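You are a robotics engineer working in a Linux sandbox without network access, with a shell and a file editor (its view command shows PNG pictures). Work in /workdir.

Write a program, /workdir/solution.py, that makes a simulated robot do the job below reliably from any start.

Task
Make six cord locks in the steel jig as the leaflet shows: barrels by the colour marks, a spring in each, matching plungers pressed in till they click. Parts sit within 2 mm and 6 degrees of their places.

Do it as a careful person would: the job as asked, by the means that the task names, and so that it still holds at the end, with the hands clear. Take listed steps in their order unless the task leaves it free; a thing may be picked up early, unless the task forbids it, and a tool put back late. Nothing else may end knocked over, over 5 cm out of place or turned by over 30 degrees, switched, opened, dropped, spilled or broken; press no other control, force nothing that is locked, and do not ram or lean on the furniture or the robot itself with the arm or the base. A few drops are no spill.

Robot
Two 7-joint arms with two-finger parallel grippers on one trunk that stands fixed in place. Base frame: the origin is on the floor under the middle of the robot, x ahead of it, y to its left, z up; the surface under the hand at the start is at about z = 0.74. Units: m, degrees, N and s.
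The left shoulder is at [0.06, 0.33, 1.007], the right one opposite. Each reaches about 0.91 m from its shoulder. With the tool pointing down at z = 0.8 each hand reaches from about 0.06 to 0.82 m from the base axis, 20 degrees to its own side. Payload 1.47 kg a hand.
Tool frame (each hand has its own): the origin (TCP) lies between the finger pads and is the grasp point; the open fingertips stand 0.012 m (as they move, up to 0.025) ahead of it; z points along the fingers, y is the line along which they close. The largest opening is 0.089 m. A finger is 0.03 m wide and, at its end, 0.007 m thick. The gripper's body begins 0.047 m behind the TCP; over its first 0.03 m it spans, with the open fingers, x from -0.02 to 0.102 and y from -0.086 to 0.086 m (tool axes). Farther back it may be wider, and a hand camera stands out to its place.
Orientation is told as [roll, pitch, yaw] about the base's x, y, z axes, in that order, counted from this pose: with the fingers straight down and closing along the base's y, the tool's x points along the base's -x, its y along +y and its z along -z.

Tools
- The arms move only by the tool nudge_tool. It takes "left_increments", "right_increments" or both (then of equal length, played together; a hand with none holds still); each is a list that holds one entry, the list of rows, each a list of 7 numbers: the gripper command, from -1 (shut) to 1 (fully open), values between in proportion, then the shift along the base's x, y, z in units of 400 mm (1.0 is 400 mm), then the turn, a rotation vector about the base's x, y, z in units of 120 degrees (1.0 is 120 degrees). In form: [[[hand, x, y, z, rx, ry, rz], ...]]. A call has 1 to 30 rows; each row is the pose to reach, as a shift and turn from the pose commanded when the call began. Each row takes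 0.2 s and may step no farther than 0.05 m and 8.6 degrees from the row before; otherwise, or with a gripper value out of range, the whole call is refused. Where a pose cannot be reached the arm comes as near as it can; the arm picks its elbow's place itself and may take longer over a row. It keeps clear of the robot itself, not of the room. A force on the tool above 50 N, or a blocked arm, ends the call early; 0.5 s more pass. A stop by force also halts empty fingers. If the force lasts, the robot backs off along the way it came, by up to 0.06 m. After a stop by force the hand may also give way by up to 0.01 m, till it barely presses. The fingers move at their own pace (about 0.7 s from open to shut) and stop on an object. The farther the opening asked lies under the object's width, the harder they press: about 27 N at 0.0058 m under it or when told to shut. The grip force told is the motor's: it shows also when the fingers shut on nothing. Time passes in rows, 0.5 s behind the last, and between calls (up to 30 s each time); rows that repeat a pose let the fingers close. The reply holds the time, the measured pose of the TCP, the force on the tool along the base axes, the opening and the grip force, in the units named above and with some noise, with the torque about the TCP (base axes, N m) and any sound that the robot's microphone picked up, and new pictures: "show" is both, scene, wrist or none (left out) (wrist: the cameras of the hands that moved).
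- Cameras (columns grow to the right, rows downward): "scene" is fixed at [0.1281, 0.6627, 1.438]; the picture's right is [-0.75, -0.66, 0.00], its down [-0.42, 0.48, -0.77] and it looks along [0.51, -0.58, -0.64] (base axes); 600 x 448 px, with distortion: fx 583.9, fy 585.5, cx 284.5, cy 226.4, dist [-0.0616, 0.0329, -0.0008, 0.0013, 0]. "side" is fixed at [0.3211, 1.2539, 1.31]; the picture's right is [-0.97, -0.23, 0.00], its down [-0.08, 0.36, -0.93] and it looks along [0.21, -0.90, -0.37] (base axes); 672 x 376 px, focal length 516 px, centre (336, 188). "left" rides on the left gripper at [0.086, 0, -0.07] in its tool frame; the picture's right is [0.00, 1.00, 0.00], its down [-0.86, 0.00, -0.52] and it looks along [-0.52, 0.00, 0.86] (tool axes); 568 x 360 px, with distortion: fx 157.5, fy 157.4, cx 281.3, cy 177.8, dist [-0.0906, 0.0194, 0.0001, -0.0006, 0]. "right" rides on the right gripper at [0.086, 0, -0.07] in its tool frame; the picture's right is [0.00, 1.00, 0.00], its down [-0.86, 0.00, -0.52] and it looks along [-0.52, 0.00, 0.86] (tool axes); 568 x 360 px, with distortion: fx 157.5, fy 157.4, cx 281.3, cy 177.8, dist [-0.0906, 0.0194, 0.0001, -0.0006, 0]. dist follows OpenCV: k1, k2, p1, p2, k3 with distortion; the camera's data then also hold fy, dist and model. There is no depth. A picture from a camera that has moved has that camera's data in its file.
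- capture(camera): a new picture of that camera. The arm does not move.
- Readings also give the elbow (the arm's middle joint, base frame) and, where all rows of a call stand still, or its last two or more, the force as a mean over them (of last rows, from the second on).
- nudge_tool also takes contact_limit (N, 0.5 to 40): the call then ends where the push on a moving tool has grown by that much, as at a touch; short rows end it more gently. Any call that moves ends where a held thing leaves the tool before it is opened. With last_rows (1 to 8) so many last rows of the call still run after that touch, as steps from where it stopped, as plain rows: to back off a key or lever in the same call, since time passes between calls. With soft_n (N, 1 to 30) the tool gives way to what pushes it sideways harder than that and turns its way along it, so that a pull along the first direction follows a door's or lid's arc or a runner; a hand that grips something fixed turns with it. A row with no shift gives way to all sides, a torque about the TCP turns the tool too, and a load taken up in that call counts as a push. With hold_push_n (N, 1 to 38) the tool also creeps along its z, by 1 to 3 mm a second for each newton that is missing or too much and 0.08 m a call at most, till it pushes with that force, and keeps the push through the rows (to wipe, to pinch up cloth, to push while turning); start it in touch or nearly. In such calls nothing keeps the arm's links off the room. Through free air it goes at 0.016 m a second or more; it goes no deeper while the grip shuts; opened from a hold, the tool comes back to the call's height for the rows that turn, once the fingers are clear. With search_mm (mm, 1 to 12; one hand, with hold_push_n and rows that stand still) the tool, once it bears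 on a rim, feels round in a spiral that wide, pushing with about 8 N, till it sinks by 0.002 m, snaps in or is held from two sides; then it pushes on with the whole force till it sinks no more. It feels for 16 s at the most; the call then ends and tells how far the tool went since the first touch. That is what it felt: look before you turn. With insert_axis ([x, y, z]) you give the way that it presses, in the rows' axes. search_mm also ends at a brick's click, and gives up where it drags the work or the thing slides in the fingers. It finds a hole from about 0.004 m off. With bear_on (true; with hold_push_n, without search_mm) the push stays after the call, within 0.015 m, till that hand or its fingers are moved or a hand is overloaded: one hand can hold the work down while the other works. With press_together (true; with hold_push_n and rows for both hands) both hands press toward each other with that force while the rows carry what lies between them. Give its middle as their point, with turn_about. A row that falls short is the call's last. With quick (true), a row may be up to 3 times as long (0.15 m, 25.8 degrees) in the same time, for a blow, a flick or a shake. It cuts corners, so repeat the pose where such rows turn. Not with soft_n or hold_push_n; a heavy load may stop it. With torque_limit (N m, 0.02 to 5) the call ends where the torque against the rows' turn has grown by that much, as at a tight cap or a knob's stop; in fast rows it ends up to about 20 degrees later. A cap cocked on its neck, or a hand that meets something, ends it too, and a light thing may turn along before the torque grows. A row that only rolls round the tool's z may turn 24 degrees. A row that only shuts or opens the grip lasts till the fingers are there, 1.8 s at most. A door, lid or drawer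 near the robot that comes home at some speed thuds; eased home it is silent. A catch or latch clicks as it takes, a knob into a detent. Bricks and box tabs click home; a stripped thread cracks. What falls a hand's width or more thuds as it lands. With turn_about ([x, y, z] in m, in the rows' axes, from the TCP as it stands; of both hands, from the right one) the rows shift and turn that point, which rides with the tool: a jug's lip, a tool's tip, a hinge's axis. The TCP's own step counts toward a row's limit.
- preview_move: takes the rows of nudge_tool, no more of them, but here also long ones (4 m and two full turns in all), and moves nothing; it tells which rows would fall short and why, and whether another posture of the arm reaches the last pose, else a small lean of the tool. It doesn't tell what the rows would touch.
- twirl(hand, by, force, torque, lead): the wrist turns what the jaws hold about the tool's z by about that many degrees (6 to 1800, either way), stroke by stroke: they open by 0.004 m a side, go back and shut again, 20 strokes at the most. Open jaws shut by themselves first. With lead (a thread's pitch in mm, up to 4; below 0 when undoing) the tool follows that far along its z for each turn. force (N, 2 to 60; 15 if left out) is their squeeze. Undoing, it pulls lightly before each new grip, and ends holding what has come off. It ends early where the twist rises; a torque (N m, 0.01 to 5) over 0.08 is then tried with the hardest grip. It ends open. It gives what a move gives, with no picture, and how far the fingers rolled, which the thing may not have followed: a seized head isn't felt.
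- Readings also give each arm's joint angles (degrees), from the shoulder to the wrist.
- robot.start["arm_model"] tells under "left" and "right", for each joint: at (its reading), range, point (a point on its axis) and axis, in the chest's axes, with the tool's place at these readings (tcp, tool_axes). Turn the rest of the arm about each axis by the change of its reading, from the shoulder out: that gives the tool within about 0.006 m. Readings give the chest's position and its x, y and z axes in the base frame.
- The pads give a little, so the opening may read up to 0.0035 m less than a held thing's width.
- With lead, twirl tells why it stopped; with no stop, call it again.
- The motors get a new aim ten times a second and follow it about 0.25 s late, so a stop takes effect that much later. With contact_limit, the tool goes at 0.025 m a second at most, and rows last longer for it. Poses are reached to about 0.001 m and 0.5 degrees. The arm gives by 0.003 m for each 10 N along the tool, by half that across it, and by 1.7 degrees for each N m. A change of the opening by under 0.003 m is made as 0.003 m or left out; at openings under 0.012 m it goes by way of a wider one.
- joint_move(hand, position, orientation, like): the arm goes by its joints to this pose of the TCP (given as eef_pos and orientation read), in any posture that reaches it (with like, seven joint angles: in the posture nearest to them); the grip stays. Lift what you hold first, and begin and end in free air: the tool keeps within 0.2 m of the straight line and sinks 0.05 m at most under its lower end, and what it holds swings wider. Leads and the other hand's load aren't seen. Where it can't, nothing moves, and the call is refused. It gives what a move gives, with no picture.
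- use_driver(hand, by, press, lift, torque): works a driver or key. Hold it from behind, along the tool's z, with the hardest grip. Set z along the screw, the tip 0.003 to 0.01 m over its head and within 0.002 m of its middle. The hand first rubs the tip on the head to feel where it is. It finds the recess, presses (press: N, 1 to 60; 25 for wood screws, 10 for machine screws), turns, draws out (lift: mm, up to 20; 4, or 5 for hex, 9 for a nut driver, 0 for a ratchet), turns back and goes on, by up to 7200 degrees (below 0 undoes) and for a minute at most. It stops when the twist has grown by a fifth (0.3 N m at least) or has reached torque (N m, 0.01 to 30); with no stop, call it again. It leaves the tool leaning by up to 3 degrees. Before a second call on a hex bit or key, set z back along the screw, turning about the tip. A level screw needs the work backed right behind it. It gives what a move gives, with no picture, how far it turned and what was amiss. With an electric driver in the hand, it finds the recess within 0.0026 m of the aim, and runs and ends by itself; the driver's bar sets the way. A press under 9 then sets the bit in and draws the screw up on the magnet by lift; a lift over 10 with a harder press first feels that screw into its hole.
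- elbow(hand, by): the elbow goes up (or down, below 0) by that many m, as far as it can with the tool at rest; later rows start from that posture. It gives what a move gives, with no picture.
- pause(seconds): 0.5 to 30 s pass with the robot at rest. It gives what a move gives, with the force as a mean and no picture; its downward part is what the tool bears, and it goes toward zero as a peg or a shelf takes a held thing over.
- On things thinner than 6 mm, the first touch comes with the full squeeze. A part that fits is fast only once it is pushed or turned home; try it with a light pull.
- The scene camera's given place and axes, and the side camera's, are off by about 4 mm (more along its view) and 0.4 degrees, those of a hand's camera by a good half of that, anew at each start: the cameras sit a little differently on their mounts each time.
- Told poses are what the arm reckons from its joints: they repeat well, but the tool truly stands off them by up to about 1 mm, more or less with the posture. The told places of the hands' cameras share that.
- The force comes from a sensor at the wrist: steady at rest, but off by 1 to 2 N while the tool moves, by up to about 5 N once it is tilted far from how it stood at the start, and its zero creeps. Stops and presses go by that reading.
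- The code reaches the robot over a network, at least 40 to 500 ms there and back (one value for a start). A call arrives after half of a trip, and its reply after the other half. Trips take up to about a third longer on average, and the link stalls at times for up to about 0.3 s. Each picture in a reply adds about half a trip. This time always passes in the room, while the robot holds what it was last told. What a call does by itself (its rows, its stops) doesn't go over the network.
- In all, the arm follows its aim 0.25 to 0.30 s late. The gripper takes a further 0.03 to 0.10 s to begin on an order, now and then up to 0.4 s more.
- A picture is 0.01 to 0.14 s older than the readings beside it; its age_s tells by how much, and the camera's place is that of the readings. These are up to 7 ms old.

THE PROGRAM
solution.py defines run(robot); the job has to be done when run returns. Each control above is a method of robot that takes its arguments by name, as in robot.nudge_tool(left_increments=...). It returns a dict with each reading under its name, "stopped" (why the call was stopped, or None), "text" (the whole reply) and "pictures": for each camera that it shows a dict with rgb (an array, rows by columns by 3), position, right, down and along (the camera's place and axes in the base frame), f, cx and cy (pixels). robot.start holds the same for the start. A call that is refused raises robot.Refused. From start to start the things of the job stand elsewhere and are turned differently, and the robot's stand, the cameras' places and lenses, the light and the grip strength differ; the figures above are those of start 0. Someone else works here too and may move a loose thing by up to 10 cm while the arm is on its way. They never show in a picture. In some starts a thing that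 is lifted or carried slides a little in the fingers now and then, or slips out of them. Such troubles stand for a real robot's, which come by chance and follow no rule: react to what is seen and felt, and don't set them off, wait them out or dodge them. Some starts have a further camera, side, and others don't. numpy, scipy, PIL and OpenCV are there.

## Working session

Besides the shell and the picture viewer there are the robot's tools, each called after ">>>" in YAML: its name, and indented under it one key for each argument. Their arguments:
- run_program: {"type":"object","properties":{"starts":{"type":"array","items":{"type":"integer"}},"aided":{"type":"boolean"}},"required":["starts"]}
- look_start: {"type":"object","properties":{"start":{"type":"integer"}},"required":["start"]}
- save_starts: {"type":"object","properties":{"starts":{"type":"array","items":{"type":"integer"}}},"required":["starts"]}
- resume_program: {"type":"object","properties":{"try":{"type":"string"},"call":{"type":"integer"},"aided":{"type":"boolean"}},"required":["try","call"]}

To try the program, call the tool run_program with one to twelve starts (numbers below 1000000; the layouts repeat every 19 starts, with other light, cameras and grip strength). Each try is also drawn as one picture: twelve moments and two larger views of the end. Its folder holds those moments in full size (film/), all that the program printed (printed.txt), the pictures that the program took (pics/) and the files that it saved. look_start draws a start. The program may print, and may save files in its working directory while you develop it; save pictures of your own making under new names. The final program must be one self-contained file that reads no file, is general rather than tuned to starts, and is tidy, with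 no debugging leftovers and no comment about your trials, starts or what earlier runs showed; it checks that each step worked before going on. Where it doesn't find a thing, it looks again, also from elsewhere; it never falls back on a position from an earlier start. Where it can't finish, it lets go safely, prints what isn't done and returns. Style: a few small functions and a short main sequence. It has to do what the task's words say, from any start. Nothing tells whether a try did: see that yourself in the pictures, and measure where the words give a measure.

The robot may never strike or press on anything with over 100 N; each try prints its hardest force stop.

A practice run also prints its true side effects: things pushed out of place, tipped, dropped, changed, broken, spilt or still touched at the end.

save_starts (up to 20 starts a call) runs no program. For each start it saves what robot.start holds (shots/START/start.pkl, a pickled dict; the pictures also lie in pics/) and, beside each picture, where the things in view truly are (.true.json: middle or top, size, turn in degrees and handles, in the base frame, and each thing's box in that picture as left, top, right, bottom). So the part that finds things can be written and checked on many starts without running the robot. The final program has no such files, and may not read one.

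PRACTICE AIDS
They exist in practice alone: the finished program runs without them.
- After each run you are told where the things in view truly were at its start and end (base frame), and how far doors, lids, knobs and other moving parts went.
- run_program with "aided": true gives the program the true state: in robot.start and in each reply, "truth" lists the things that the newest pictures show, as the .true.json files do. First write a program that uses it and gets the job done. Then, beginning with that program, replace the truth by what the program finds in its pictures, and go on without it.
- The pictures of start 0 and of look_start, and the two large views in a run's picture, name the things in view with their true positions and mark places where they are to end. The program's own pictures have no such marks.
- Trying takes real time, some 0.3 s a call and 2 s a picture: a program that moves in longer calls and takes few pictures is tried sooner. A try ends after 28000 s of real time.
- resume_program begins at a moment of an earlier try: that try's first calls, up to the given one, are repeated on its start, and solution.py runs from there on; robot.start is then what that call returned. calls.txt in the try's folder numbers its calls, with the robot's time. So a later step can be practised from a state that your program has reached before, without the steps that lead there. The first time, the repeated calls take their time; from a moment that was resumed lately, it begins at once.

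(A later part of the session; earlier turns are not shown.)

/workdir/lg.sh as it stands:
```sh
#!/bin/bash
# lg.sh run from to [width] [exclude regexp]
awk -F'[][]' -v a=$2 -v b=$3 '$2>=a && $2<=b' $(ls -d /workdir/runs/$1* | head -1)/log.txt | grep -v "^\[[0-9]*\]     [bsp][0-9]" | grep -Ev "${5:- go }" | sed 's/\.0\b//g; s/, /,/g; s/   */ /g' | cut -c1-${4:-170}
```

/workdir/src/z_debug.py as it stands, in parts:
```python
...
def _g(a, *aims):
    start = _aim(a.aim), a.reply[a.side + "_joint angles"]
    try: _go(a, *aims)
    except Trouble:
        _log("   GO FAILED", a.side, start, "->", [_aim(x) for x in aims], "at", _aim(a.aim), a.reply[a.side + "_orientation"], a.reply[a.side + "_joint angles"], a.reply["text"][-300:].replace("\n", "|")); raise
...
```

>>> run_program:
  starts: [51,42,45,48,39,40,43,46,47,50,53,54]
  aided: true

```text
start 51: the program ran to its end; ended at 2085 s after 1007 calls; force stops 0; side effects: none; picture: runs/038_start51/film.png
truly, at the start (base frame, m): steel lock jig middle [0.621, 0.223, 0.75], turned -25.0 degrees; red flat barrel middle [0.591, 0.41, 0.755], turned -48.0 degrees; large lock spring middle [0.512, 0.1, 0.749], turned 86.0 degrees; blue flat barrel middle [0.532, 0.613, 0.755], turned -79.0 degrees; large lock spring middle [0.48, 0.102, 0.749], turned 37.0 degrees; yellow flat barrel middle [0.558, 0.489, 0.755], turned -22.0 degrees; large lock spring middle [0.498, 0.03, 0.749], turned 166.0 degrees; blue flat barrel middle [0.733, 0.452, 0.755], turned -165.0 degrees; large lock spring middle [0.533, -0.083, 0.749], turned 93.0 degrees; yellow flat barrel middle [0.747, 0.526, 0.755], turned -35.0 degrees; large lock spring middle [0.603, -0.123, 0.749], turned -31.0 degrees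; red flat barrel middle [0.638, 0.491, 0.755], turned 147.0 degrees; large lock spring middle [0.524, -0.17, 0.749], turned -174.0 degrees; red flat plunger middle [0.718, -0.005, 0.761], turned -90.0 degrees; blue flat plunger middle [0.643, 0.113, 0.748], turned -126.0 degrees; yellow flat plunger middle [0.822, -0.058, 0.748], turned 98.0 degrees
truly, at the end (base frame, m): steel lock jig middle [0.621, 0.223, 0.75], turned -25.0 degrees; red flat barrel middle [0.524, 0.275, 0.765], turned -25.0 degrees; blue flat barrel middle [0.564, 0.256, 0.765], turned -25.0 degrees; yellow flat barrel middle [0.604, 0.237, 0.765], turned -25.0 degrees; blue flat barrel middle [0.643, 0.218, 0.765], turned -25.0 degrees; yellow flat barrel middle [0.684, 0.2, 0.765], turned -25.0 degrees; red flat barrel middle [0.723, 0.181, 0.765], turned -25.0 degrees; red flat plunger middle [0.723, 0.181, 0.785], turned -26.0 degrees; blue flat plunger middle [0.643, 0.218, 0.785], turned 155.0 degrees; yellow flat plunger middle [0.684, 0.2, 0.785], turned -25.0 degrees; blue flat plunger middle [0.564, 0.256, 0.785], turned -25.0 degrees; yellow flat plunger middle [0.604, 0.237, 0.785], turned -25.0 degrees; red flat plunger middle [0.524, 0.275, 0.785], turned -26.0 degrees; orange back stop middle [0.595, -0.395, 0.746], turned -10.0 degrees; press tool base middle [0.665, -0.538, 0.801], turned -90.0 degrees; silver stripper plate middle [0.63, -0.268, 0.758], turned -87.0 degrees
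[1007] 6 of 6 cord locks are made.
[1007] calls 1007 real s 1865 moves 1226 pics 215

start 42: the program ran to its end; ended at 1377 s after 767 calls; force stops 0; side effects: none; picture: runs/038_start42/film.png
truly, at the start (base frame, m): steel lock jig middle [0.641, 0.059, 0.75], turned -19.0 degrees; red flat barrel middle [0.441, 0.272, 0.755], turned 161.0 degrees; large lock spring middle [0.428, -0.013, 0.749], turned 12.0 degrees; blue flat barrel middle [0.682, 0.463, 0.755], turned -102.0 degrees; large lock spring middle [0.506, -0.094, 0.749], turned 143.0 degrees; yellow flat barrel middle [0.682, 0.397, 0.755], turned 143.0 degrees; large lock spring middle [0.517, -0.13, 0.749], turned -56.0 degrees; blue flat barrel middle [0.608, 0.22, 0.755], turned 122.0 degrees; large lock spring middle [0.618, -0.17, 0.756], turned 60.0 degrees; yellow flat barrel middle [0.735, 0.437, 0.755], turned 22.0 degrees; large lock spring middle [0.658, -0.287, 0.749], turned 163.0 degrees; red flat barrel middle [0.742, 0.334, 0.755], turned -164.0 degrees; large lock spring middle [0.519, -0.241, 0.749], turned -100.0 degrees; red flat plunger middle [0.787, -0.169, 0.748], turned 89.0 degrees; blue flat plunger middle [0.672, -0.097, 0.761], turned -90.0 degrees; yellow flat plunger middle [0.875, -0.277, 0.748], turned -129.0 degrees
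truly, at the end (base frame, m): steel lock jig middle [0.641, 0.059, 0.75], turned -19.0 degrees; red flat barrel middle [0.747, 0.029, 0.765], turned -19.0 degrees; large lock spring middle [0.58, 0.086, 0.761], turned -154.0 degrees; blue flat barrel middle [0.663, 0.058, 0.765], turned 162.0 degrees; yellow flat barrel middle [0.706, 0.044, 0.765], turned 162.0 degrees; large lock spring middle [0.54, 0.101, 0.761], turned -127.0 degrees; blue flat barrel middle [0.58, 0.086, 0.765], turned 162.0 degrees; yellow flat barrel middle [0.622, 0.072, 0.765], turned 161.0 degrees; large lock spring middle [0.707, -0.003, 0.745], turned 75.0 degrees; red flat barrel middle [0.539, 0.101, 0.765], turned 161.0 degrees; large lock spring middle [0.643, 0.062, 0.765], turned -160.0 degrees; red flat plunger middle [0.787, -0.169, 0.748], turned 89.0 degrees; blue flat plunger middle [0.672, -0.097, 0.761], turned -90.0 degrees; yellow flat plunger middle [0.875, -0.277, 0.748], turned -129.0 degrees; blue flat plunger middle [0.568, -0.303, 0.748], turned 127.0 degrees; yellow flat plunger middle [0.672, -0.155, 0.761], turned -90.0 degrees
[767] Not done: pocket 1 lacks its plunger
[767] Not done: pocket 2 lacks its plunger
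[767] Not done: pocket 3 lacks its plunger
[767] Not done: pocket 4 lacks its plunger
[767] Not done: pocket 5 lacks its spring, plunger
[767] Not done: pocket 6 lacks its spring, plunger
[767] 0 of 6 cord locks are made.
[767] calls 767 real s 1411 moves 794 pics 157

start 45: the program ran to its end; ended at 1362 s after 665 calls; force stops 0; side effects: none; picture: runs/038_start45/film.png
truly, at the start (base frame, m): steel lock jig middle [0.679, 0.085, 0.75], turned -46.0 degrees; red flat barrel middle [0.605, 0.288, 0.755], turned -50.0 degrees; large lock spring middle [0.431, 0.027, 0.749], turned -56.0 degrees; blue flat barrel middle [0.789, 0.37, 0.755], turned -147.0 degrees; large lock spring middle [0.443, -0.034, 0.749], turned -3.0 degrees; yellow flat barrel middle [0.583, 0.42, 0.755], turned -9.0 degrees; large lock spring middle [0.538, -0.157, 0.749], turned 99.0 degrees; blue flat barrel middle [0.611, 0.238, 0.755], turned -67.0 degrees; large lock spring middle [0.549, -0.111, 0.749], turned 149.0 degrees; yellow flat barrel middle [0.668, 0.349, 0.755], turned 2.0 degrees; large lock spring middle [0.458, -0.2, 0.749], turned -111.0 degrees; red flat barrel middle [0.533, 0.25, 0.755], turned -77.0 degrees; large lock spring middle [0.51, -0.158, 0.749], turned -110.0 degrees; red flat plunger middle [0.718, -0.155, 0.761], turned -90.0 degrees; blue flat plunger middle [0.672, -0.097, 0.761], turned -90.0 degrees; yellow flat plunger middle [0.718, -0.213, 0.761], turned -90.0 degrees
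truly, at the end (base frame, m): steel lock jig middle [0.679, 0.085, 0.75], turned -46.0 degrees; red flat barrel middle [0.76, 0.01, 0.765], turned -47.0 degrees; large lock spring middle [0.431, 0.027, 0.749], turned -56.0 degrees; blue flat barrel middle [0.699, 0.073, 0.765], turned 134.0 degrees; large lock spring middle [0.443, -0.034, 0.749], turned -3.0 degrees; yellow flat barrel middle [0.61, 0.17, 0.795], turned -46.0 degrees; large lock spring middle [0.538, -0.157, 0.749], turned 99.0 degrees; blue flat barrel middle [0.637, 0.137, 0.765], turned -45.0 degrees; large lock spring middle [0.549, -0.111, 0.749], turned 149.0 degrees; yellow flat barrel middle [0.669, 0.105, 0.765], turned -46.0 degrees; large lock spring middle [0.458, -0.2, 0.749], turned -111.0 degrees; red flat barrel middle [0.607, 0.169, 0.765], turned -47.0 degrees; large lock spring middle [0.51, -0.158, 0.749], turned -110.0 degrees; red flat plunger middle [0.718, -0.155, 0.761], turned -90.0 degrees; blue flat plunger middle [0.672, -0.097, 0.761], turned -90.0 degrees; yellow flat plunger middle [0.718, -0.213, 0.761], turned -90.0 degrees
[665] Not done: pocket 1 lacks its spring, plunger
[665] Not done: pocket 2 lacks its spring, plunger
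[665] Not done: pocket 3 lacks its spring, plunger
[665] Not done: pocket 4 lacks its spring, plunger
[665] Not done: pocket 5 lacks its barrel, spring, plunger
[665] Not done: pocket 6 lacks its spring, plunger
[665] 0 of 6 cord locks are made.
[665] calls 665 real s 1328 moves 696 pics 164

start 48: the program ran to its end; ended at 1430 s after 837 calls; force stops 0; side effects: none; picture: runs/038_start48/film.png
truly, at the start (base frame, m): steel lock jig middle [0.665, 0.196, 0.75], turned -6.0 degrees; red flat barrel middle [0.506, 0.284, 0.755], turned 179.0 degrees; large lock spring middle [0.668, 0.125, 0.749], turned 135.0 degrees; blue flat barrel middle [0.661, 0.542, 0.755], turned 75.0 degrees; large lock spring middle [0.509, 0.117, 0.749], turned 55.0 degrees; yellow flat barrel middle [0.625, 0.418, 0.755], turned 178.0 degrees; large lock spring middle [0.618, -0.039, 0.756], turned 10.0 degrees; blue flat barrel middle [0.802, 0.385, 0.755], turned -62.0 degrees; large lock spring middle [0.618, -0.07, 0.756], turned 60.0 degrees; yellow flat barrel middle [0.705, 0.352, 0.755], turned -76.0 degrees; large lock spring middle [0.469, -0.016, 0.749], turned 170.0 degrees; red flat barrel middle [0.535, 0.33, 0.755], turned 36.0 degrees; large lock spring middle [0.543, -0.12, 0.749], turned 55.0 degrees; red flat plunger middle [0.852, 0.04, 0.748], turned -123.0 degrees; blue flat plunger middle [0.662, 0.091, 0.748], turned -5.0 degrees; yellow flat plunger middle [0.8, -0.125, 0.748], turned -114.0 degrees
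truly, at the end (base frame, m): steel lock jig middle [0.665, 0.196, 0.75], turned -6.0 degrees; red flat barrel middle [0.556, 0.213, 0.765], turned 174.0 degrees; large lock spring middle [0.556, 0.213, 0.761], turned 113.0 degrees; blue flat barrel middle [0.688, 0.199, 0.765], turned -6.0 degrees; large lock spring middle [0.6, 0.208, 0.761], turned -20.0 degrees; yellow flat barrel middle [0.732, 0.195, 0.765], turned 174.0 degrees; large lock spring middle [0.644, 0.204, 0.761], turned -83.0 degrees; blue flat barrel middle [0.6, 0.209, 0.765], turned -6.0 degrees; large lock spring middle [0.775, 0.191, 0.761], turned 95.0 degrees; yellow flat barrel middle [0.644, 0.204, 0.765], turned -6.0 degrees; large lock spring middle [0.687, 0.199, 0.761], turned 133.0 degrees; red flat barrel middle [0.775, 0.191, 0.765], turned 173.0 degrees; large lock spring middle [0.732, 0.195, 0.761], turned 8.0 degrees; red flat plunger middle [0.556, 0.213, 0.785], turned 175.0 degrees; blue flat plunger middle [0.688, 0.199, 0.785], turned -6.0 degrees; yellow flat plunger middle [0.732, 0.195, 0.785], turned -7.0 degrees
[837] 6 of 6 cord locks are made.
[837] calls 837 real s 1412 moves 918 pics 138

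start 39: the program ran to its end; ended at 2639 s after 1178 calls; force stops 0; side effects: none; picture: runs/038_start39/film.png
truly, at the start (base frame, m): steel lock jig middle [0.626, 0.221, 0.75], turned 36.0 degrees; red flat barrel middle [0.618, 0.455, 0.755], turned -110.0 degrees; large lock spring middle [0.574, 0.032, 0.756], turned -91.0 degrees; blue flat barrel middle [0.573, 0.455, 0.755], turned 150.0 degrees; large lock spring middle [0.574, 0.001, 0.756], turned -41.0 degrees; yellow flat barrel middle [0.396, 0.381, 0.755], turned -86.0 degrees; large lock spring middle [0.573, -0.03, 0.756], turned 9.0 degrees; blue flat barrel middle [0.687, 0.442, 0.755], turned -75.0 degrees; large lock spring middle [0.43, -0.082, 0.749], turned 97.0 degrees; yellow flat barrel middle [0.806, 0.455, 0.755], turned 173.0 degrees; large lock spring middle [0.573, -0.092, 0.756], turned 109.0 degrees; red flat barrel middle [0.577, 0.393, 0.755], turned 71.0 degrees; large lock spring middle [0.505, -0.191, 0.749], turned 143.0 degrees; red flat plunger middle [0.673, -0.047, 0.761], turned -91.0 degrees; blue flat plunger middle [0.628, 0.012, 0.761], turned -91.0 degrees; yellow flat plunger middle [0.798, -0.182, 0.748], turned -9.0 degrees
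truly, at the end (base frame, m): steel lock jig middle [0.626, 0.221, 0.75], turned 36.0 degrees; red flat barrel middle [0.712, 0.29, 0.765], turned -144.0 degrees; blue flat barrel middle [0.641, 0.239, 0.765], turned -144.0 degrees; yellow flat barrel middle [0.605, 0.213, 0.765], turned -144.0 degrees; blue flat barrel middle [0.569, 0.187, 0.765], turned -144.0 degrees; yellow flat barrel middle [0.676, 0.264, 0.765], turned 36.0 degrees; red flat barrel middle [0.534, 0.162, 0.765], turned 36.0 degrees; red flat plunger middle [0.534, 0.162, 0.785], turned -144.0 degrees; blue flat plunger middle [0.569, 0.187, 0.785], turned -145.0 degrees; yellow flat plunger middle [0.676, 0.264, 0.785], turned 36.0 degrees; blue flat plunger middle [0.641, 0.239, 0.785], turned -144.0 degrees; yellow flat plunger middle [0.605, 0.213, 0.785], turned -144.0 degrees; red flat plunger middle [0.712, 0.29, 0.785], turned -144.0 degrees; orange back stop middle [0.545, -0.495, 0.746], turned -10.0 degrees; silver stripper plate middle [0.58, -0.368, 0.758], turned -87.0 degrees; purple pack middle [0.563, 0.62, 0.75], turned 1.0 degrees
[1178] 6 of 6 cord locks are made.
[1178] calls 1178 real s 2261 moves 1513 pics 238

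start 40: the program ran to its end; ended at 1244 s after 730 calls; force stops 0; side effects: none; picture: runs/038_start40/film.png
truly, at the start (base frame, m): steel lock jig middle [0.606, 0.165, 0.75], turned 151.0 degrees; red flat barrel middle [0.623, 0.347, 0.755], turned -141.0 degrees; large lock spring middle [0.686, -0.03, 0.749], turned -179.0 degrees; blue flat barrel middle [0.567, 0.376, 0.755], turned -91.0 degrees; large lock spring middle [0.473, 0.008, 0.749], turned -175.0 degrees; yellow flat barrel middle [0.503, 0.399, 0.755], turned 119.0 degrees; large lock spring middle [0.463, -0.127, 0.749], turned 93.0 degrees; blue flat barrel middle [0.683, 0.305, 0.755], turned -24.0 degrees; large lock spring middle [0.37, -0.079, 0.749], turned -72.0 degrees; yellow flat barrel middle [0.708, 0.465, 0.755], turned 129.0 degrees; large lock spring middle [0.401, -0.14, 0.749], turned -7.0 degrees; red flat barrel middle [0.572, 0.318, 0.755], turned -97.0 degrees; large lock spring middle [0.385, -0.252, 0.749], turned 36.0 degrees; red flat plunger middle [0.668, -0.155, 0.761], turned -90.0 degrees; blue flat plunger middle [0.622, -0.097, 0.761], turned -90.0 degrees; yellow flat plunger middle [0.727, -0.311, 0.748], turned 180.0 degrees
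truly, at the end (base frame, m): steel lock jig middle [0.606, 0.165, 0.75], turned 151.0 degrees; red flat barrel middle [0.507, 0.213, 0.765], turned 151.0 degrees; blue flat barrel middle [0.584, 0.17, 0.765], turned -29.0 degrees; large lock spring middle [0.622, 0.149, 0.761], turned -27.0 degrees; yellow flat barrel middle [0.546, 0.192, 0.765], turned -29.0 degrees; blue flat barrel middle [0.662, 0.128, 0.765], turned -29.0 degrees; yellow flat barrel middle [0.622, 0.15, 0.765], turned 151.0 degrees; large lock spring middle [0.507, 0.212, 0.761], turned 1.0 degrees; red flat barrel middle [0.7, 0.107, 0.765], turned 151.0 degrees; red flat plunger middle [0.507, 0.213, 0.785], turned -29.0 degrees; blue flat plunger middle [0.662, 0.128, 0.785], turned -29.0 degrees; yellow flat plunger middle [0.546, 0.192, 0.785], turned -30.0 degrees; blue flat plunger middle [0.584, 0.17, 0.785], turned -29.0 degrees; yellow flat plunger middle [0.622, 0.15, 0.785], turned -29.0 degrees; red flat plunger middle [0.7, 0.107, 0.785], turned -28.0 degrees; orange back stop middle [0.545, -0.545, 0.746], turned -10.0 degrees
[730] 6 of 6 cord locks are made.
[730] calls 730 real s 1167 moves 750 pics 127

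start 43: the program ran to its end; ended at 1319 s after 657 calls; force stops 1, the hardest at 50 N; side effects: none; picture: runs/038_start43/film.png
truly, at the start (base frame, m): steel lock jig middle [0.568, 0.143, 0.75], turned 174.0 degrees; red flat barrel middle [0.393, 0.188, 0.755], turned 124.0 degrees; large lock spring middle [0.39, 0.05, 0.749], turned 86.0 degrees; blue flat barrel middle [0.616, 0.387, 0.755], turned 143.0 degrees; large lock spring middle [0.518, -0.058, 0.756], turned -40.0 degrees; yellow flat barrel middle [0.43, 0.273, 0.755], turned 112.0 degrees; large lock spring middle [0.518, -0.089, 0.756], turned 10.0 degrees; blue flat barrel middle [0.659, 0.325, 0.755], turned -5.0 degrees; large lock spring middle [0.518, -0.12, 0.756], turned 60.0 degrees; yellow flat barrel middle [0.485, 0.482, 0.755], turned -126.0 degrees; large lock spring middle [0.378, -0.201, 0.749], turned 122.0 degrees; red flat barrel middle [0.667, 0.236, 0.755], turned -112.0 degrees; large lock spring middle [0.324, -0.119, 0.749], turned -118.0 degrees; red flat plunger middle [0.665, -0.23, 0.748], turned 132.0 degrees; blue flat plunger middle [0.572, -0.047, 0.761], turned -90.0 degrees; yellow flat plunger middle [0.723, -0.135, 0.748], turned -69.0 degrees
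truly, at the end (base frame, m): steel lock jig middle [0.568, 0.143, 0.75], turned 174.0 degrees; red flat barrel middle [0.458, 0.149, 0.765], turned 174.0 degrees; large lock spring middle [0.526, 0.122, 0.769], turned 81.0 degrees; blue flat barrel middle [0.545, 0.14, 0.765], turned 172.0 degrees; yellow flat barrel middle [0.59, 0.135, 0.765], turned 175.0 degrees; blue flat barrel middle [0.633, 0.131, 0.765], turned -6.0 degrees; yellow flat barrel middle [0.501, 0.144, 0.765], turned 174.0 degrees; red flat barrel middle [0.677, 0.126, 0.765], turned 172.0 degrees; red flat plunger middle [0.665, -0.23, 0.748], turned 132.0 degrees; blue flat plunger middle [0.572, -0.047, 0.761], turned -90.0 degrees; yellow flat plunger middle [0.723, -0.135, 0.748], turned -69.0 degrees; blue flat plunger middle [0.466, -0.238, 0.748], turned -73.0 degrees; yellow flat plunger middle [0.572, -0.105, 0.761], turned -90.0 degrees; red flat plunger middle [0.694, 0.002, 0.748], turned 25.0 degrees; orange back stop middle [0.495, -0.495, 0.746], turned -10.0 degrees; silver stripper plate middle [0.53, -0.368, 0.758], turned -87.0 degrees
[657] Not done: pocket 1 lacks its plunger
[657] Not done: pocket 2 lacks its plunger
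[657] Not done: pocket 3 lacks its plunger
[657] Not done: pocket 4 lacks its plunger
[657] Not done: pocket 5 lacks its plunger
[657] Not done: pocket 6 lacks its spring, plunger
[657] 0 of 6 cord locks are made.
[657] calls 657 real s 1249 moves 675 pics 153

start 46: the program ran to its end; ended at 1483 s after 863 calls; force stops 0; side effects: none; picture: runs/038_start46/film.png
truly, at the start (base frame, m): steel lock jig middle [0.555, 0.17, 0.75], turned -90.0 degrees; red flat barrel middle [0.485, 0.298, 0.755], turned -110.0 degrees; large lock spring middle [0.436, 0.068, 0.749], turned 94.0 degrees; blue flat barrel middle [0.658, 0.433, 0.755], turned 174.0 degrees; large lock spring middle [0.518, -0.058, 0.756], turned -40.0 degrees; yellow flat barrel middle [0.589, 0.54, 0.755], turned 177.0 degrees; large lock spring middle [0.469, -0.073, 0.749], turned -40.0 degrees; blue flat barrel middle [0.778, 0.343, 0.755], turned -138.0 degrees; large lock spring middle [0.518, -0.12, 0.756], turned 60.0 degrees; yellow flat barrel middle [0.686, 0.487, 0.755], turned 77.0 degrees; large lock spring middle [0.401, -0.059, 0.749], turned -140.0 degrees; red flat barrel middle [0.635, 0.336, 0.755], turned 180.0 degrees; large lock spring middle [0.462, -0.107, 0.749], turned -76.0 degrees; red flat plunger middle [0.665, -0.053, 0.748], turned 26.0 degrees; blue flat plunger middle [0.572, -0.047, 0.761], turned -90.0 degrees; yellow flat plunger middle [0.733, -0.2, 0.748], turned -48.0 degrees
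truly, at the end (base frame, m): steel lock jig middle [0.555, 0.17, 0.75], turned -90.0 degrees; red flat barrel middle [0.561, 0.28, 0.765], turned -90.0 degrees; blue flat barrel middle [0.561, 0.236, 0.765], turned 90.0 degrees; yellow flat barrel middle [0.561, 0.104, 0.765], turned 90.0 degrees; blue flat barrel middle [0.561, 0.148, 0.765], turned -90.0 degrees; yellow flat barrel middle [0.561, 0.192, 0.765], turned 90.0 degrees; red flat barrel middle [0.561, 0.061, 0.765], turned 90.0 degrees; red flat plunger middle [0.561, 0.061, 0.785], turned -90.0 degrees; blue flat plunger middle [0.561, 0.236, 0.785], turned -89.0 degrees; yellow flat plunger middle [0.561, 0.104, 0.785], turned -90.0 degrees; blue flat plunger middle [0.561, 0.148, 0.785], turned -89.0 degrees; yellow flat plunger middle [0.561, 0.192, 0.785], turned -89.0 degrees; red flat plunger middle [0.561, 0.28, 0.785], turned -90.0 degrees; orange back stop middle [0.495, -0.495, 0.746], turned -10.0 degrees; silver stripper plate middle [0.53, -0.368, 0.758], turned -87.0 degrees; purple pack middle [0.513, 0.62, 0.75], turned 1.0 degrees
[863] 6 of 6 cord locks are made.
[863] calls 863 real s 1431 moves 920 pics 156

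start 47: the program ran to its end; ended at 1319 s after 755 calls; force stops 0; side effects: none; picture: runs/038_start47/film.png
truly, at the start (base frame, m): steel lock jig middle [0.694, 0.153, 0.75], turned -110.0 degrees; red flat barrel middle [0.561, 0.334, 0.755], turned -54.0 degrees; large lock spring middle [0.513, 0.041, 0.749], turned 0.0 degrees; blue flat barrel middle [0.676, 0.488, 0.755], turned -32.0 degrees; large lock spring middle [0.576, 0.008, 0.749], turned -166.0 degrees; yellow flat barrel middle [0.531, 0.395, 0.755], turned 9.0 degrees; large lock spring middle [0.543, -0.07, 0.749], turned 10.0 degrees; blue flat barrel middle [0.671, 0.443, 0.755], turned -114.0 degrees; large lock spring middle [0.647, -0.134, 0.756], turned 66.0 degrees; yellow flat barrel middle [0.784, 0.385, 0.755], turned 161.0 degrees; large lock spring middle [0.514, -0.15, 0.749], turned -105.0 degrees; red flat barrel middle [0.632, 0.337, 0.755], turned 20.0 degrees; large lock spring middle [0.586, -0.166, 0.749], turned 139.0 degrees; red flat plunger middle [0.744, -0.107, 0.761], turned -84.0 degrees; blue flat plunger middle [0.692, -0.055, 0.761], turned -84.0 degrees; yellow flat plunger middle [0.751, -0.165, 0.761], turned -84.0 degrees
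truly, at the end (base frame, m): steel lock jig middle [0.694, 0.153, 0.75], turned -110.0 degrees; red flat barrel middle [0.662, 0.048, 0.765], turned -110.0 degrees; large lock spring middle [0.722, 0.213, 0.761], turned 10.0 degrees; blue flat barrel middle [0.692, 0.131, 0.765], turned 70.0 degrees; large lock spring middle [0.737, 0.255, 0.761], turned -148.0 degrees; yellow flat barrel middle [0.677, 0.089, 0.765], turned -110.0 degrees; large lock spring middle [0.692, 0.13, 0.761], turned -179.0 degrees; blue flat barrel middle [0.722, 0.213, 0.765], turned -110.0 degrees; yellow flat barrel middle [0.707, 0.171, 0.765], turned -110.0 degrees; large lock spring middle [0.707, 0.171, 0.761], turned -80.0 degrees; red flat barrel middle [0.737, 0.255, 0.765], turned 70.0 degrees; red flat plunger middle [0.662, 0.048, 0.785], turned -109.0 degrees; blue flat plunger middle [0.722, 0.213, 0.785], turned -107.0 degrees; yellow flat plunger middle [0.677, 0.089, 0.785], turned -110.0 degrees; blue flat plunger middle [0.692, 0.131, 0.785], turned -109.0 degrees; yellow flat plunger middle [0.707, 0.171, 0.785], turned 71.0 degrees
[755] 6 of 6 cord locks are made.
[755] calls 755 real s 1244 moves 808 pics 126

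start 50: the program ran to its end; ended at 1380 s after 790 calls; force stops 0; side effects: none; picture: runs/038_start50/film.png
truly, at the start (base frame, m): steel lock jig middle [0.568, 0.248, 0.75], turned 67.0 degrees; red flat barrel middle [0.465, 0.433, 0.755], turned 174.0 degrees; large lock spring middle [0.407, 0.096, 0.749], turned -143.0 degrees; blue flat barrel middle [0.656, 0.419, 0.755], turned 84.0 degrees; large lock spring middle [0.461, 0.075, 0.749], turned -90.0 degrees; yellow flat barrel middle [0.397, 0.455, 0.755], turned 16.0 degrees; large lock spring middle [0.518, -0.039, 0.756], turned 10.0 degrees; blue flat barrel middle [0.713, 0.371, 0.755], turned 170.0 degrees; large lock spring middle [0.518, -0.07, 0.756], turned 60.0 degrees; yellow flat barrel middle [0.699, 0.537, 0.755], turned 153.0 degrees; large lock spring middle [0.518, -0.101, 0.756], turned 110.0 degrees; red flat barrel middle [0.712, 0.441, 0.755], turned -11.0 degrees; large lock spring middle [0.474, -0.102, 0.745], turned 105.0 degrees; red flat plunger middle [0.757, -0.067, 0.748], turned 13.0 degrees; blue flat plunger middle [0.572, 0.003, 0.761], turned -90.0 degrees; yellow flat plunger middle [0.715, -0.045, 0.748], turned -83.0 degrees
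truly, at the end (base frame, m): steel lock jig middle [0.568, 0.248, 0.75], turned 67.0 degrees; red flat barrel middle [0.605, 0.352, 0.765], turned 67.0 degrees; large lock spring middle [0.605, 0.353, 0.761], turned -55.0 degrees; blue flat barrel middle [0.571, 0.271, 0.765], turned 67.0 degrees; large lock spring middle [0.536, 0.189, 0.761], turned -95.0 degrees; yellow flat barrel middle [0.554, 0.231, 0.765], turned 67.0 degrees; blue flat barrel middle [0.537, 0.19, 0.765], turned 68.0 degrees; yellow flat barrel middle [0.588, 0.312, 0.765], turned -113.0 degrees; red flat barrel middle [0.52, 0.148, 0.765], turned -112.0 degrees; red flat plunger middle [0.605, 0.352, 0.785], turned 68.0 degrees; blue flat plunger middle [0.537, 0.19, 0.785], turned -110.0 degrees; yellow flat plunger middle [0.588, 0.312, 0.785], turned 67.0 degrees; blue flat plunger middle [0.571, 0.271, 0.785], turned -112.0 degrees; yellow flat plunger middle [0.554, 0.231, 0.785], turned 67.0 degrees; red flat plunger middle [0.52, 0.148, 0.785], turned -113.0 degrees; orange back stop middle [0.495, -0.445, 0.746], turned -10.0 degrees
[790] 6 of 6 cord locks are made.
[790] calls 790 real s 1282 moves 890 pics 120

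start 53: the program ran to its end; ended at 2321 s after 1273 calls; force stops 0; side effects: none; picture: runs/038_start53/film.png
truly, at the start (base frame, m): steel lock jig middle [0.481, 0.124, 0.75], turned 154.0 degrees; red flat barrel middle [0.44, 0.399, 0.755], turned -140.0 degrees; large lock spring middle [0.396, 0.001, 0.749], turned -14.0 degrees; blue flat barrel middle [0.508, 0.503, 0.755], turned 51.0 degrees; large lock spring middle [0.446, 0.001, 0.749], turned 70.0 degrees; yellow flat barrel middle [0.334, 0.339, 0.755], turned -8.0 degrees; large lock spring middle [0.379, -0.034, 0.749], turned 154.0 degrees; blue flat barrel middle [0.494, 0.338, 0.755], turned -128.0 degrees; large lock spring middle [0.518, -0.12, 0.756], turned 60.0 degrees; yellow flat barrel middle [0.745, 0.442, 0.755], turned -137.0 degrees; large lock spring middle [0.34, -0.104, 0.749], turned -72.0 degrees; red flat barrel middle [0.614, 0.335, 0.755], turned -67.0 degrees; large lock spring middle [0.518, -0.182, 0.756], turned 160.0 degrees; red flat plunger middle [0.656, -0.127, 0.748], turned 174.0 degrees; blue flat plunger middle [0.535, 0.016, 0.748], turned 143.0 degrees; yellow flat plunger middle [0.618, -0.163, 0.761], turned -90.0 degrees
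truly, at the end (base frame, m): steel lock jig middle [0.481, 0.124, 0.75], turned 154.0 degrees; red flat barrel middle [0.38, 0.167, 0.765], turned 154.0 degrees; large lock spring middle [0.537, 0.089, 0.761], turned -82.0 degrees; blue flat barrel middle [0.459, 0.128, 0.765], turned -26.0 degrees; yellow flat barrel middle [0.498, 0.109, 0.765], turned 154.0 degrees; large lock spring middle [0.497, 0.109, 0.761], turned -131.0 degrees; blue flat barrel middle [0.538, 0.089, 0.765], turned 154.0 degrees; yellow flat barrel middle [0.419, 0.147, 0.765], turned 154.0 degrees; red flat barrel middle [0.577, 0.07, 0.765], turned -26.0 degrees; red flat plunger middle [0.38, 0.167, 0.785], turned -27.0 degrees; blue flat plunger middle [0.459, 0.128, 0.785], turned 154.0 degrees; yellow flat plunger middle [0.498, 0.109, 0.785], turned -27.0 degrees; blue flat plunger middle [0.538, 0.089, 0.785], turned -26.0 degrees; yellow flat plunger middle [0.419, 0.147, 0.785], turned -27.0 degrees; red flat plunger middle [0.577, 0.07, 0.785], turned 154.0 degrees; orange back stop middle [0.495, -0.495, 0.746], turned -10.0 degrees
[1273] 6 of 6 cord locks are made.
[1273] calls 1273 real s 2101 moves 1422 pics 199

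start 54: the program ran to its end; ended at 1138 s after 691 calls; force stops 0; side effects: none; picture: runs/038_start54/film.png
truly, at the start (base frame, m): steel lock jig middle [0.629, 0.088, 0.75], turned 120.0 degrees; red flat barrel middle [0.455, 0.181, 0.755], turned 39.0 degrees; large lock spring middle [0.6, -0.089, 0.749], turned 169.0 degrees; blue flat barrel middle [0.597, 0.34, 0.755], turned -155.0 degrees; large lock spring middle [0.415, 0.049, 0.749], turned -64.0 degrees; yellow flat barrel middle [0.504, 0.25, 0.755], turned -97.0 degrees; large lock spring middle [0.545, -0.224, 0.749], turned 138.0 degrees; blue flat barrel middle [0.778, 0.331, 0.755], turned 169.0 degrees; large lock spring middle [0.419, -0.193, 0.749], turned 18.0 degrees; yellow flat barrel middle [0.612, 0.255, 0.755], turned 180.0 degrees; large lock spring middle [0.565, -0.322, 0.749], turned -52.0 degrees; red flat barrel middle [0.56, 0.281, 0.755], turned 103.0 degrees; large lock spring middle [0.648, -0.303, 0.749], turned 38.0 degrees; red flat plunger middle [0.748, -0.176, 0.761], turned -91.0 degrees; blue flat plunger middle [0.703, -0.118, 0.761], turned -91.0 degrees; yellow flat plunger middle [0.747, -0.234, 0.761], turned -91.0 degrees
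truly, at the end (base frame, m): steel lock jig middle [0.629, 0.088, 0.75], turned 120.0 degrees; red flat barrel middle [0.569, 0.181, 0.765], turned -60.0 degrees; large lock spring middle [0.68, -0.01, 0.761], turned 161.0 degrees; blue flat barrel middle [0.657, 0.028, 0.765], turned 120.0 degrees; large lock spring middle [0.592, 0.142, 0.761], turned -64.0 degrees; yellow flat barrel middle [0.591, 0.142, 0.765], turned -60.0 degrees; large lock spring middle [0.568, 0.181, 0.761], turned 136.0 degrees; blue flat barrel middle [0.613, 0.104, 0.765], turned 120.0 degrees; large lock spring middle [0.657, 0.028, 0.761], turned 50.0 degrees; yellow flat barrel middle [0.635, 0.066, 0.765], turned 120.0 degrees; large lock spring middle [0.613, 0.104, 0.761], turned -13.0 degrees; red flat barrel middle [0.679, -0.01, 0.765], turned 120.0 degrees; large lock spring middle [0.635, 0.065, 0.761], turned 96.0 degrees; red flat plunger middle [0.569, 0.181, 0.785], turned -60.0 degrees; blue flat plunger middle [0.657, 0.028, 0.785], turned -63.0 degrees; yellow flat plunger middle [0.591, 0.142, 0.785], turned -61.0 degrees
[691] 6 of 6 cord locks are made.
[691] calls 691 real s 1039 moves 694 pics 116
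```

```bash
cd /workdir; for s in 42 43 45; do echo "== $s"; grep -E "Trouble|MISSED" runs/038_start$s/log.txt | sed 's/\.0\b//g; s/, /,/g; s/   */ /g; s/PHANTOM.*//; s/Trouble: //' | uniq -f1 | cut -c1-150 | head -32; done
```

```text
== 42
[50] DROP barrel2 near [458.5,129.1,855.9,-19,0]
[82] DROP barrel2 near [461.3,162.7,856.2,-10,15]
[130] DROP barrel3 near [603.8,233.7,855.9,-27,1]
[268] DROP spring7 near [511.1,19.6,856.1,71,0]
[344] the spring has jammed in pocket 3
[364] MISSED larg spring[621,72,769]t33 
[374] DROP barrel3 near [559.3,95.2,856.2,-12,21]
[396] MISSED larg spring[642,64,765]t90 
[472] DROP spring7 near [641.2,-10.7,856.6,71,10]
[492] MISSED larg spring[643,62,765]t90 
[503] the move was stopped: stopped in row 15 (right hand): the held thing left the tool; the commanded pose is now the measured one
[523] MISSED larg spring[643,62,765]t90 
[541] no spring is in sight that a hand can take
[563] MISSED larg spring[643,62,765]t90 
[563] no spring is in sight that a hand can take
[585] MISSED larg spring[580,86,761]t0 MISSED larg spring[663,58,761]t180 MISSED larg spring[540,101,761]t0 MISSED larg spring[623,71,761]t0 MISSED la
[585] no spring is in sight that a hand can take
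[607] MISSED larg spring[643,62,765]t90 
[607] no spring is in sight that a hand can take
[629] MISSED larg spring[643,62,765]t90 
[629] no spring is in sight that a hand can take
[651] MISSED larg spring[643,62,765]t90 
[651] no spring is in sight that a hand can take
[673] MISSED larg spring[707,-3,745]t90 MISSED larg spring[643,62,765]t90 
[673] no spring is in sight that a hand can take
[695] MISSED larg spring[643,62,765]t90 
[695] no spring is in sight that a hand can take
[717] MISSED larg spring[643,62,765]t90 
[717] no spring is in sight that a hand can take
[739] MISSED larg spring[643,62,765]t90 
[739] no spring is in sight that a hand can take
[761] MISSED larg spring[643,62,765]t90 
== 43
[96] DROP barrel4 near [460.1,148.8,856.8,-6,0]
[118] MISSED larg spring[324,-119,749]t0 
[163] DROP spring7 near [620,177,855.8,-84,-0]
[185] MISSED larg spring[526,122,769]t0 
[252] DROP spring7 near [385.7,-70.4,856.1,56,-0]
[272] MISSED larg spring[526,122,769]t0 MISSED larg spring[310,-109,745]t90 
[282] DROP spring7 near [506.2,110.6,856.5,-86,-0]
[304] MISSED larg spring[526,122,769]t0 
[345] DROP spring7 near [510.9,230.3,855.7,-95,0]
[367] MISSED larg spring[526,122,769]t0 
[391] the spring isn't where it seemed to be
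[411] MISSED larg spring[526,122,769]t0 
[416] the spring isn't where it seemed to be
[439] MISSED larg spring[526,122,769]t0 
[444] the spring isn't where it seemed to be
[467] MISSED larg spring[526,122,769]t0 
[471] the spring isn't where it seemed to be
[494] MISSED larg spring[526,122,769]t0 
[494] no spring is in sight that a hand can take
[516] MISSED larg spring[526,122,769]t0 
[521] the move was stopped: stopped in row 7 (right hand): the force on the tool passed its limit at 50 N (the readings are from after the stop); the 
[541] MISSED larg spring[526,122,769]t0 
[541] no spring is in sight that a hand can take
[563] MISSED larg spring[526,122,769]t0 
[569] row 1 steps farther than a row can; nothing moved
[591] MISSED larg spring[526,122,769]t0 
[596] the spring isn't where it seemed to be
[619] MISSED larg spring[526,122,769]t0 
[625] the spring isn't where it seemed to be
[645] MISSED larg spring[526,122,769]t0 
[650] the spring isn't where it seemed to be
== 45
[54] DROP barrel2 near [548.2,231.2,856.1,-46,0]
[102] DROP barrel3 near [633.9,245.2,856.2,-26,0]
[151] DROP barrel3 near [618.8,158.3,855.5,-46,10]
[201] DROP barrel3 near [606,45.3,855.8,44,-0]
[233] DROP barrel3 near [609.4,167.2,855.9,-46,0]
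[265] DROP barrel2 near [467.2,160.6,855.8,4,-10]
[358] no barrel is in sight that a hand can take
```

```bash
cd /workdir; for s in 51 48 39 40 46 47 50 53 54; do echo "== $s drops $(grep -c DROP runs/038_start$s/log.txt)"; grep -E "Trouble|MISSED" runs/038_start$s/log.txt | grep -v DROP | sed 's/\.0\b//g; s/, /,/g; s/   */ /g; s/PHANTOM.*//; s/Trouble: //; s/MISSED/M/g' | uniq -f1 | cut -c1-130 | head -22; done
```

```text
== 51 drops 6
[70] M blue barrel[728,471,755]t180 
[196] M blue barrel[314,74,749]t90 
[202] no barrel is in sight that a hand can take
[222] M blue barrel[314,74,749]t90 M larg spring[603,-123,749]t0 
[228] no barrel is in sight that a hand can take
[332] no barrel gets any nearer to the jig
[566] the spring isn't to be seen in pocket 4
[588] M larg spring[646,221,783]t53 
[606] the spring stops 4.9 mm short of its seat
[632] M blue barrel[642,217,767]t12 M larg spring[642,218,763]t12 
[686] the barrel leans in pocket 4
[712] M blue barrel[642,217,767]t12 M larg spring[642,218,763]t12 
== 48 drops 6
[303] the spring has jammed in pocket 6
[325] M larg spring[773,191,769]t26 
== 39 drops 6
[177] the move was stopped: stopped in row 8 (left hand): the held thing left the tool; the commanded pose is now the measured one
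[470] no barrel gets any nearer to the jig
[606] the barrel isn't where it seemed to be
[699] the move was stopped: stopped in row 12 (left hand): the held thing left the tool; the commanded pose is now the measured on
[721] M blue barrel[370,99,755]t180 
[881] the move was stopped: stopped in row 8 (left hand): the held thing left the tool; the commanded pose is now the measured one
== 40 drops 6
[159] row 1 steps farther than a row can; nothing moved
[362] M larg spring[607,73,745]t90 
== 46 drops 6
[180] M yell barrel[589,540,755]t0 
[270] no barrel is in sight that a hand can take
[290] M yell barrel[589,540,755]t0 
[295] the barrel isn't where it seemed to be
[318] M yell barrel[589,540,755]t0 
[328] no barrel is in sight that a hand can take
[428] M larg spring[496,-74,759]t90 
== 47 drops 5
[175] the spring has jammed in pocket 3
[197] M larg spring[708,174,769]t26 
[349] the spring isn't where it seemed to be
== 50 drops 6
== 53 drops 6
[22] M yell barrel[334,339,755]t0 
[37] the barrel stops 17.4 mm short of its seat
[254] the spring has jammed in pocket 3
[274] M larg spring[500,108,769]t29 
[581] the fingers shut to 0 mm on the spring
[634] the spring has jammed in pocket 6
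[654] M larg spring[381,166,769]t27 
[660] the fingers met something on the way down to the barrel
[682] M larg spring[381,166,769]t26 
[750] the hand fell short of its aim
[762] the move was stopped: stopped in row 13 (left hand): the held thing left the tool; the commanded pose is now the measured on
[1114] no plunger gets any nearer to the jig
[1182] the move was stopped: stopped in row 6 (right hand): the held thing left the tool; the commanded pose is now the measured o
== 54 drops 6
[22] M blue barrel[597,340,755]t0 
[281] the spring isn't where it seemed to be
```

```bash
cd /workdir; grep -E "CHOOSE" runs/038_start43/log.txt | tail -9 | cut -c1-150; ./lg.sh 038_start43 516 523 330 NOTHING; echo; ./lg.sh 038_start40 150 160 300 NOTHING; echo; ./lg.sh 038_start53 22 45 170 "straighten"
```

```text
[439] CHOOSE spring7@[186.9, -196.2, 745.0] up=[1.0, -0.0, 0.0] yaw=90 q=0.53 left [204.1, -196.2, 766.7, -180.0, 60.0] cost 8.3 pocket None
[467] CHOOSE spring7@[188.3, -91.5, 745.0] up=[0.26, 0.97, 0.0] yaw=165 q=0.53 left [192.8, -74.9, 766.7, -105.0, 60.0] cost 6.1 pocket None
[494] CHOOSE nothing
[516] CHOOSE spring7@[599.8, -553.8, 745.0] up=[0.97, -0.26, 0.0] yaw=75 q=0.52 right [599.8, -553.8, 766.0, -105.0, 0.0] cost 10.9 pocket None
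[541] CHOOSE nothing
[563] CHOOSE spring7@[188.6, -391.7, 745.0] up=[0.87, 0.5, 0.0] yaw=120 q=0.51 right [200.1, -385.1, 768.6, -150.0, 50.0] cost 8.0 pocket None
[591] CHOOSE spring7@[186.7, -242.8, 745.0] up=[0.26, 0.97, 0.0] yaw=165 q=0.57 left [191.1, -226.3, 766.7, -105.0, 60.0] cost 7.6 pocket None
[619] CHOOSE spring7@[188.1, 57.0, 745.0] up=[0.5, 0.87, 0.0] yaw=150 q=0.52 right [179.6, 42.1, 766.7, 60.0, 60.0] cost 5.7 pocket None
[645] CHOOSE spring7@[190.8, 72.9, 745.0] up=[0.5, 0.87, 0.0] yaw=150 q=0.55 left [199.4, 87.7, 766.7, -120.0, 60.0] cost 5.6 pocket None
[516] survey jig [568.3,143.8,760] 174.1 [2,4,3,4,3,2] board 1 progress [2,2,2,2,2,1] {'barrel': 0,'spring': 6,'plunger': 6} mounts [[-1.8,1.4,1.6],[-2,1.7,3.3]]
[516] MISSED larg spring[526,122,769]t0 PHANTOM plunger4[465,-238.2]q0.89 PHANTOM plunger3[572.5,-107.7]q0.85 PHANTOM plunger2[693.3,1.4]q0.79 PHANTOM spring7[185.6,-39.2]q0.63 PHANTOM spring7[770.3,-503.5]q0.57 PHANTOM spring7[587.1,107.1]q0.53 PHANTOM spring7[599.8,-553.8]q0.52 PHANTOM spring7[506.1,179.3]q0.51 PHANTOM spring7
[516] CHOOSE spring7@[599.8,-553.8,745] up=[0.97,-0.26,0] yaw=75 q=0.52 right [599.8,-553.8,766,-105,0] cost 10.9 pocket None
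[517] go l [380,470,960,0,-0] J [37,-39,-52,139,-32,72,4]
[518] straighten l J [-23,-23,0,141,0,62,-24]
[519] go r [622.1,-470.7,842,-105,-0] J [-15,29,1,100,0,52,91]
[521] reply: ['stops so far: 1,the hardest at 50 N','stopped in row 7 (right hand): the force on the tool passed its limit at 50 N (the readings are from after the stop); the commanded pose is now the me']
[521] GO FAILED right ([622.1,-470.7,842,-105,-0],[-15,28.6,1,99.5,-0.4,52,90.8]) -> [[622.1,-470.7,856,-105,-0],[599.8,-553.8,856,-105,0],[599.8,-553.8,796,-105,0]] at [599.8,-553.8,815,-105,-0] [-0.2,-0.1,75] [-22.9,31.7,0.4,99.4,-0.1,48.7,82.5] position: [0,0.0001,1.0069]|chest axes: [[1,0,-0.0001],[0,1,0],[0.0001,0,1]]|stops
[521] Trouble: the move was stopped: stopped in row 7 (right hand): the force on the tool passed its limit at 50 N (the readings are from after the stop); the commanded pose is now the measured one
[522] reply: ['stops so far: 1,the hardest at 50 N']
[523] reply: ['stops so far: 1,the hardest at 50 N']

[150] go l [307.8,39.9,842,0,10] J [-16,-23,72,150,25,34,35]
[152] go l [361.8,40,796.1,-1,60] J [-20,-92,119,148,94,18,25]
[153] seen barrel3@[380.2,40.7,748.8] up=[-1,-0,-0] yaw=90 q=0.92 TRUE yell barrel d=[0.8,-0.7,0.2] yaw=-90 tilt=90
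[154] go l [361.7,40.7,796.1,1,60] J [-20,-92,119,148,94,19,26]
[155] lower f=4 short=0 [361.7,40.7,766.5,1,60] F [0.1,-0.1,-0.5] w 35.1
[158] reply: ["left hand out of reach,approached as far as the arm can: row 7 (row 7: the arm would meet the robot's body; short by 0.002 m and 8 degrees)"]
[159] Trouble: row 1 steps farther than a row can; nothing moved

[22] survey jig [480.5,123.7,760] 153.7 [2,4,3,4,3,2] board 1 progress [0,0,0,0,0,0] {'barrel': 5,'spring': 9,'plunger': 6} mounts [[-0.3,1.7,-0.7],[1.5,3.2,-2.9]]
[22] MISSED yell barrel[334,339,755]t0 PHANTOM plunger4[572.3,-162.7]q0.84 PHANTOM plunger2[664.4,-49.6]q0.82 PHANTOM plunger3[572.3,-105.5]q0.81 PHANTOM spring7[511.5,13
[22] CHOOSE barrel4@[493.7,337.1,754.8] up=[0,0,1] yaw=60 q=0.86 left [493.7,337.1,777.3,60,0] cost 0.3 pocket 1
[23] go l [450.3,262.9,842,59,0] J [38,-2,-28,142,-2,40,71]
[25] go l [493.7,337.1,807.3,60,-0] J [34,11,-34,136,10,36,51]
[26] seen barrel4@[493.6,336.1,754.8] up=[0,0,1] yaw=56 q=0.87 TRUE blue barrel d=[0.4,1.9,0.2] yaw=-128 tilt=0
[27] go l [493.6,336.1,807.3,56,-0] J [33,10,-34,136,10,36,48]
[28] lower f=4 short=0 [493.6,336.1,777.3,56,-0] F [0.1,0.1,0] w 26.8
[31] go l [459.9,127.2,856,-26,-0] J [44,5,-18,131,2,44,-1]
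[32] in hand TRUE blue barrel d=[0.4,0.9,0.7] yaw=155 tilt=1 w 18.1
[32] inspect 1 -> 0 
[33] go l [536.5,89.3,809.8,-26,0] J [43,25,-18,113,11,43,-7]
[34] lower f=4 short=26.8 [536.5,89.2,811.4,-26,0] F [0,-0.2,0.6] stop w 0
[35] lower f=4 short=26.8 [536.5,89.1,811.4,-26,0] F [0.2,0,0.6] stop w 0
[36] reply: ['the left tool went since the first touch: [0.0012,0.0006,-0.0075]','stopped in row 3 (left hand): the held thing left the tool; the commanded pose is now th
[36] feel short=17.4 [537.7,89.1,805,-26,0]
[37] reply: ['the left tool went since the first touch: [0.0032,0.0064,0.0004]']
[37] feel short=17.4 [541.2,94.4,805,-26,0]
[37] Trouble: the barrel stops 17.4 mm short of its seat
[40] go l [380,470,959.8,0,-0] J [17,-29,-37,140,-18,65,-8]
[42] go r [396.7,-272.2,870,-0,10] J [-8,-24,20,160,11,34,3]
[44] go r [636.7,-272.2,870,0,30] J [-11,16,15,127,-33,9,33]
```

```bash
cd /workdir; ./lg.sh 038_start51 196 420 170 | grep -E "CHOOSE|seen|Trouble" | grep -v "q=0.[0-5]" | cut -c1-150 | head -44
```

```text
[196] CHOOSE nothing
[202] seen plunger4@[671.5,-63.5,760.7] up=[0,-0,1] yaw=92 q=0.87 TRUE red plunger d=[46.5,58.5,0.3] yaw=-90 tilt=0
[202] CHOOSE nothing
[202] Trouble: no barrel is in sight that a hand can take
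[222] CHOOSE nothing
[228] seen plunger4@[670.3,-63,760.7] up=[0,0,1] yaw=91 q=0.89 TRUE red plunger d=[47.7,58,0.3] yaw=-90 tilt=0
[228] CHOOSE nothing
[228] Trouble: no barrel is in sight that a hand can take
[248] CHOOSE barrel4@[314.2,72.9,748.9] up=[-0.89,0.45,-0] yaw=63 q=0.84 left [307.9,76.1,765.8,-27,0] cost 10.1 pocket None
[252] seen barrel4@[313.9,73.8,748.9] up=[-0.89,0.46,0] yaw=62 q=0.89 TRUE blue barrel d=[0.1,0.2,0.1] yaw=62 tilt=90
[260] CHOOSE barrel4@[400.3,160,750.1] up=[-1,0.01,0] yaw=90 q=0.89 left [393.3,160.1,767,-0,0] cost 10.3 pocket None
[264] seen barrel4@[400.2,160.3,748.7] up=[-1,-0,-0] yaw=90 q=0.90 TRUE blue barrel d=[-0.2,-0.3,0.3] yaw=90 tilt=90
[272] CHOOSE barrel4@[399.9,159.9,748.9] up=[-1,0,0] yaw=90 q=0.90 left [392.9,159.9,765.7,-0,0] cost 10.3 pocket None
[276] seen barrel4@[400,160,748.7] up=[-1,0.01,-0] yaw=90 q=0.91 TRUE blue barrel d=[0,0,0.3] yaw=90 tilt=90
[284] CHOOSE barrel4@[400.3,159.5,748.6] up=[-1,0.01,0] yaw=90 q=0.91 left [393.3,159.5,765.4,-0,0] cost 10.3 pocket None
[288] seen barrel4@[400.1,159.5,748.7] up=[-1,0,-0] yaw=90 q=0.91 TRUE blue barrel d=[-0.1,0.5,0.3] yaw=90 tilt=90
[296] CHOOSE barrel4@[399.7,159.9,748.8] up=[-1,0,-0] yaw=90 q=0.91 left [392.7,159.9,765.7,-0,0] cost 10.3 pocket None
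[300] seen barrel4@[399.4,160.1,748.8] up=[-1,0,-0] yaw=90 q=0.90 TRUE blue barrel d=[0.6,-0.1,0.2] yaw=90 tilt=90
[308] CHOOSE barrel4@[399.9,159.8,748.9] up=[-1,0,-0] yaw=90 q=0.90 left [392.9,159.8,765.7,-0,0] cost 10.3 pocket None
[312] seen barrel4@[399.9,160.1,748.8] up=[-1,0.01,0] yaw=90 q=0.90 TRUE blue barrel d=[0.1,-0.1,0.2] yaw=90 tilt=90
[320] CHOOSE barrel4@[399.9,159.4,748.8] up=[-1,0,0] yaw=90 q=0.90 left [392.9,159.4,765.6,-0,0] cost 10.3 pocket None
[324] seen barrel4@[399.7,159.5,748.7] up=[-1,0,-0] yaw=90 q=0.90 TRUE blue barrel d=[0.3,0.5,0.3] yaw=90 tilt=90
[332] Trouble: no barrel gets any nearer to the jig
[354] CHOOSE barrel4@[401.1,158,749] up=[-1,0.01,0] yaw=89 q=0.87 left [401.1,158,765.6,-91,0] cost 10.6 pocket None
[358] seen barrel4@[400.5,159.3,748.8] up=[-1,-0,0] yaw=90 q=0.91 TRUE blue barrel d=[0.5,0.7,0.2] yaw=90 tilt=90
[366] CHOOSE barrel4@[400,20.2,748.7] up=[-1,-0,0] yaw=90 q=0.91 left [381.4,20.2,766.4,0,60] cost 4.7 pocket None
[372] seen barrel4@[400,20.7,748.8] up=[-1,0,0] yaw=90 q=0.93 TRUE blue barrel d=[-0,0.3,0.2] yaw=90 tilt=90
[381] CHOOSE barrel4@[400.1,159.7,755.2] up=[0,-0,1] yaw=45 q=0.93 left [400.1,159.7,777.7,45,0] cost 0.5 pocket 3
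[386] seen barrel4@[400,159.5,754.8] up=[0,0,1] yaw=46 q=0.89 TRUE blue barrel d=[-0,0.5,0.2] yaw=45 tilt=0
[392] Trouble: DROP barrel4 near [536.5,236.9,855.8,-13,0]
[414] CHOOSE barrel4@[492.5,213.9,754.4] up=[-0,0,1] yaw=7 q=0.87 left [490.8,213.6,781.1,7,30] cost 3.1 pocket 3
[418] seen barrel4@[492.7,214.4,754.8] up=[0,-0,1] yaw=3 q=0.89 TRUE blue barrel d=[0.3,-0.4,0.2] yaw=6 tilt=0
```

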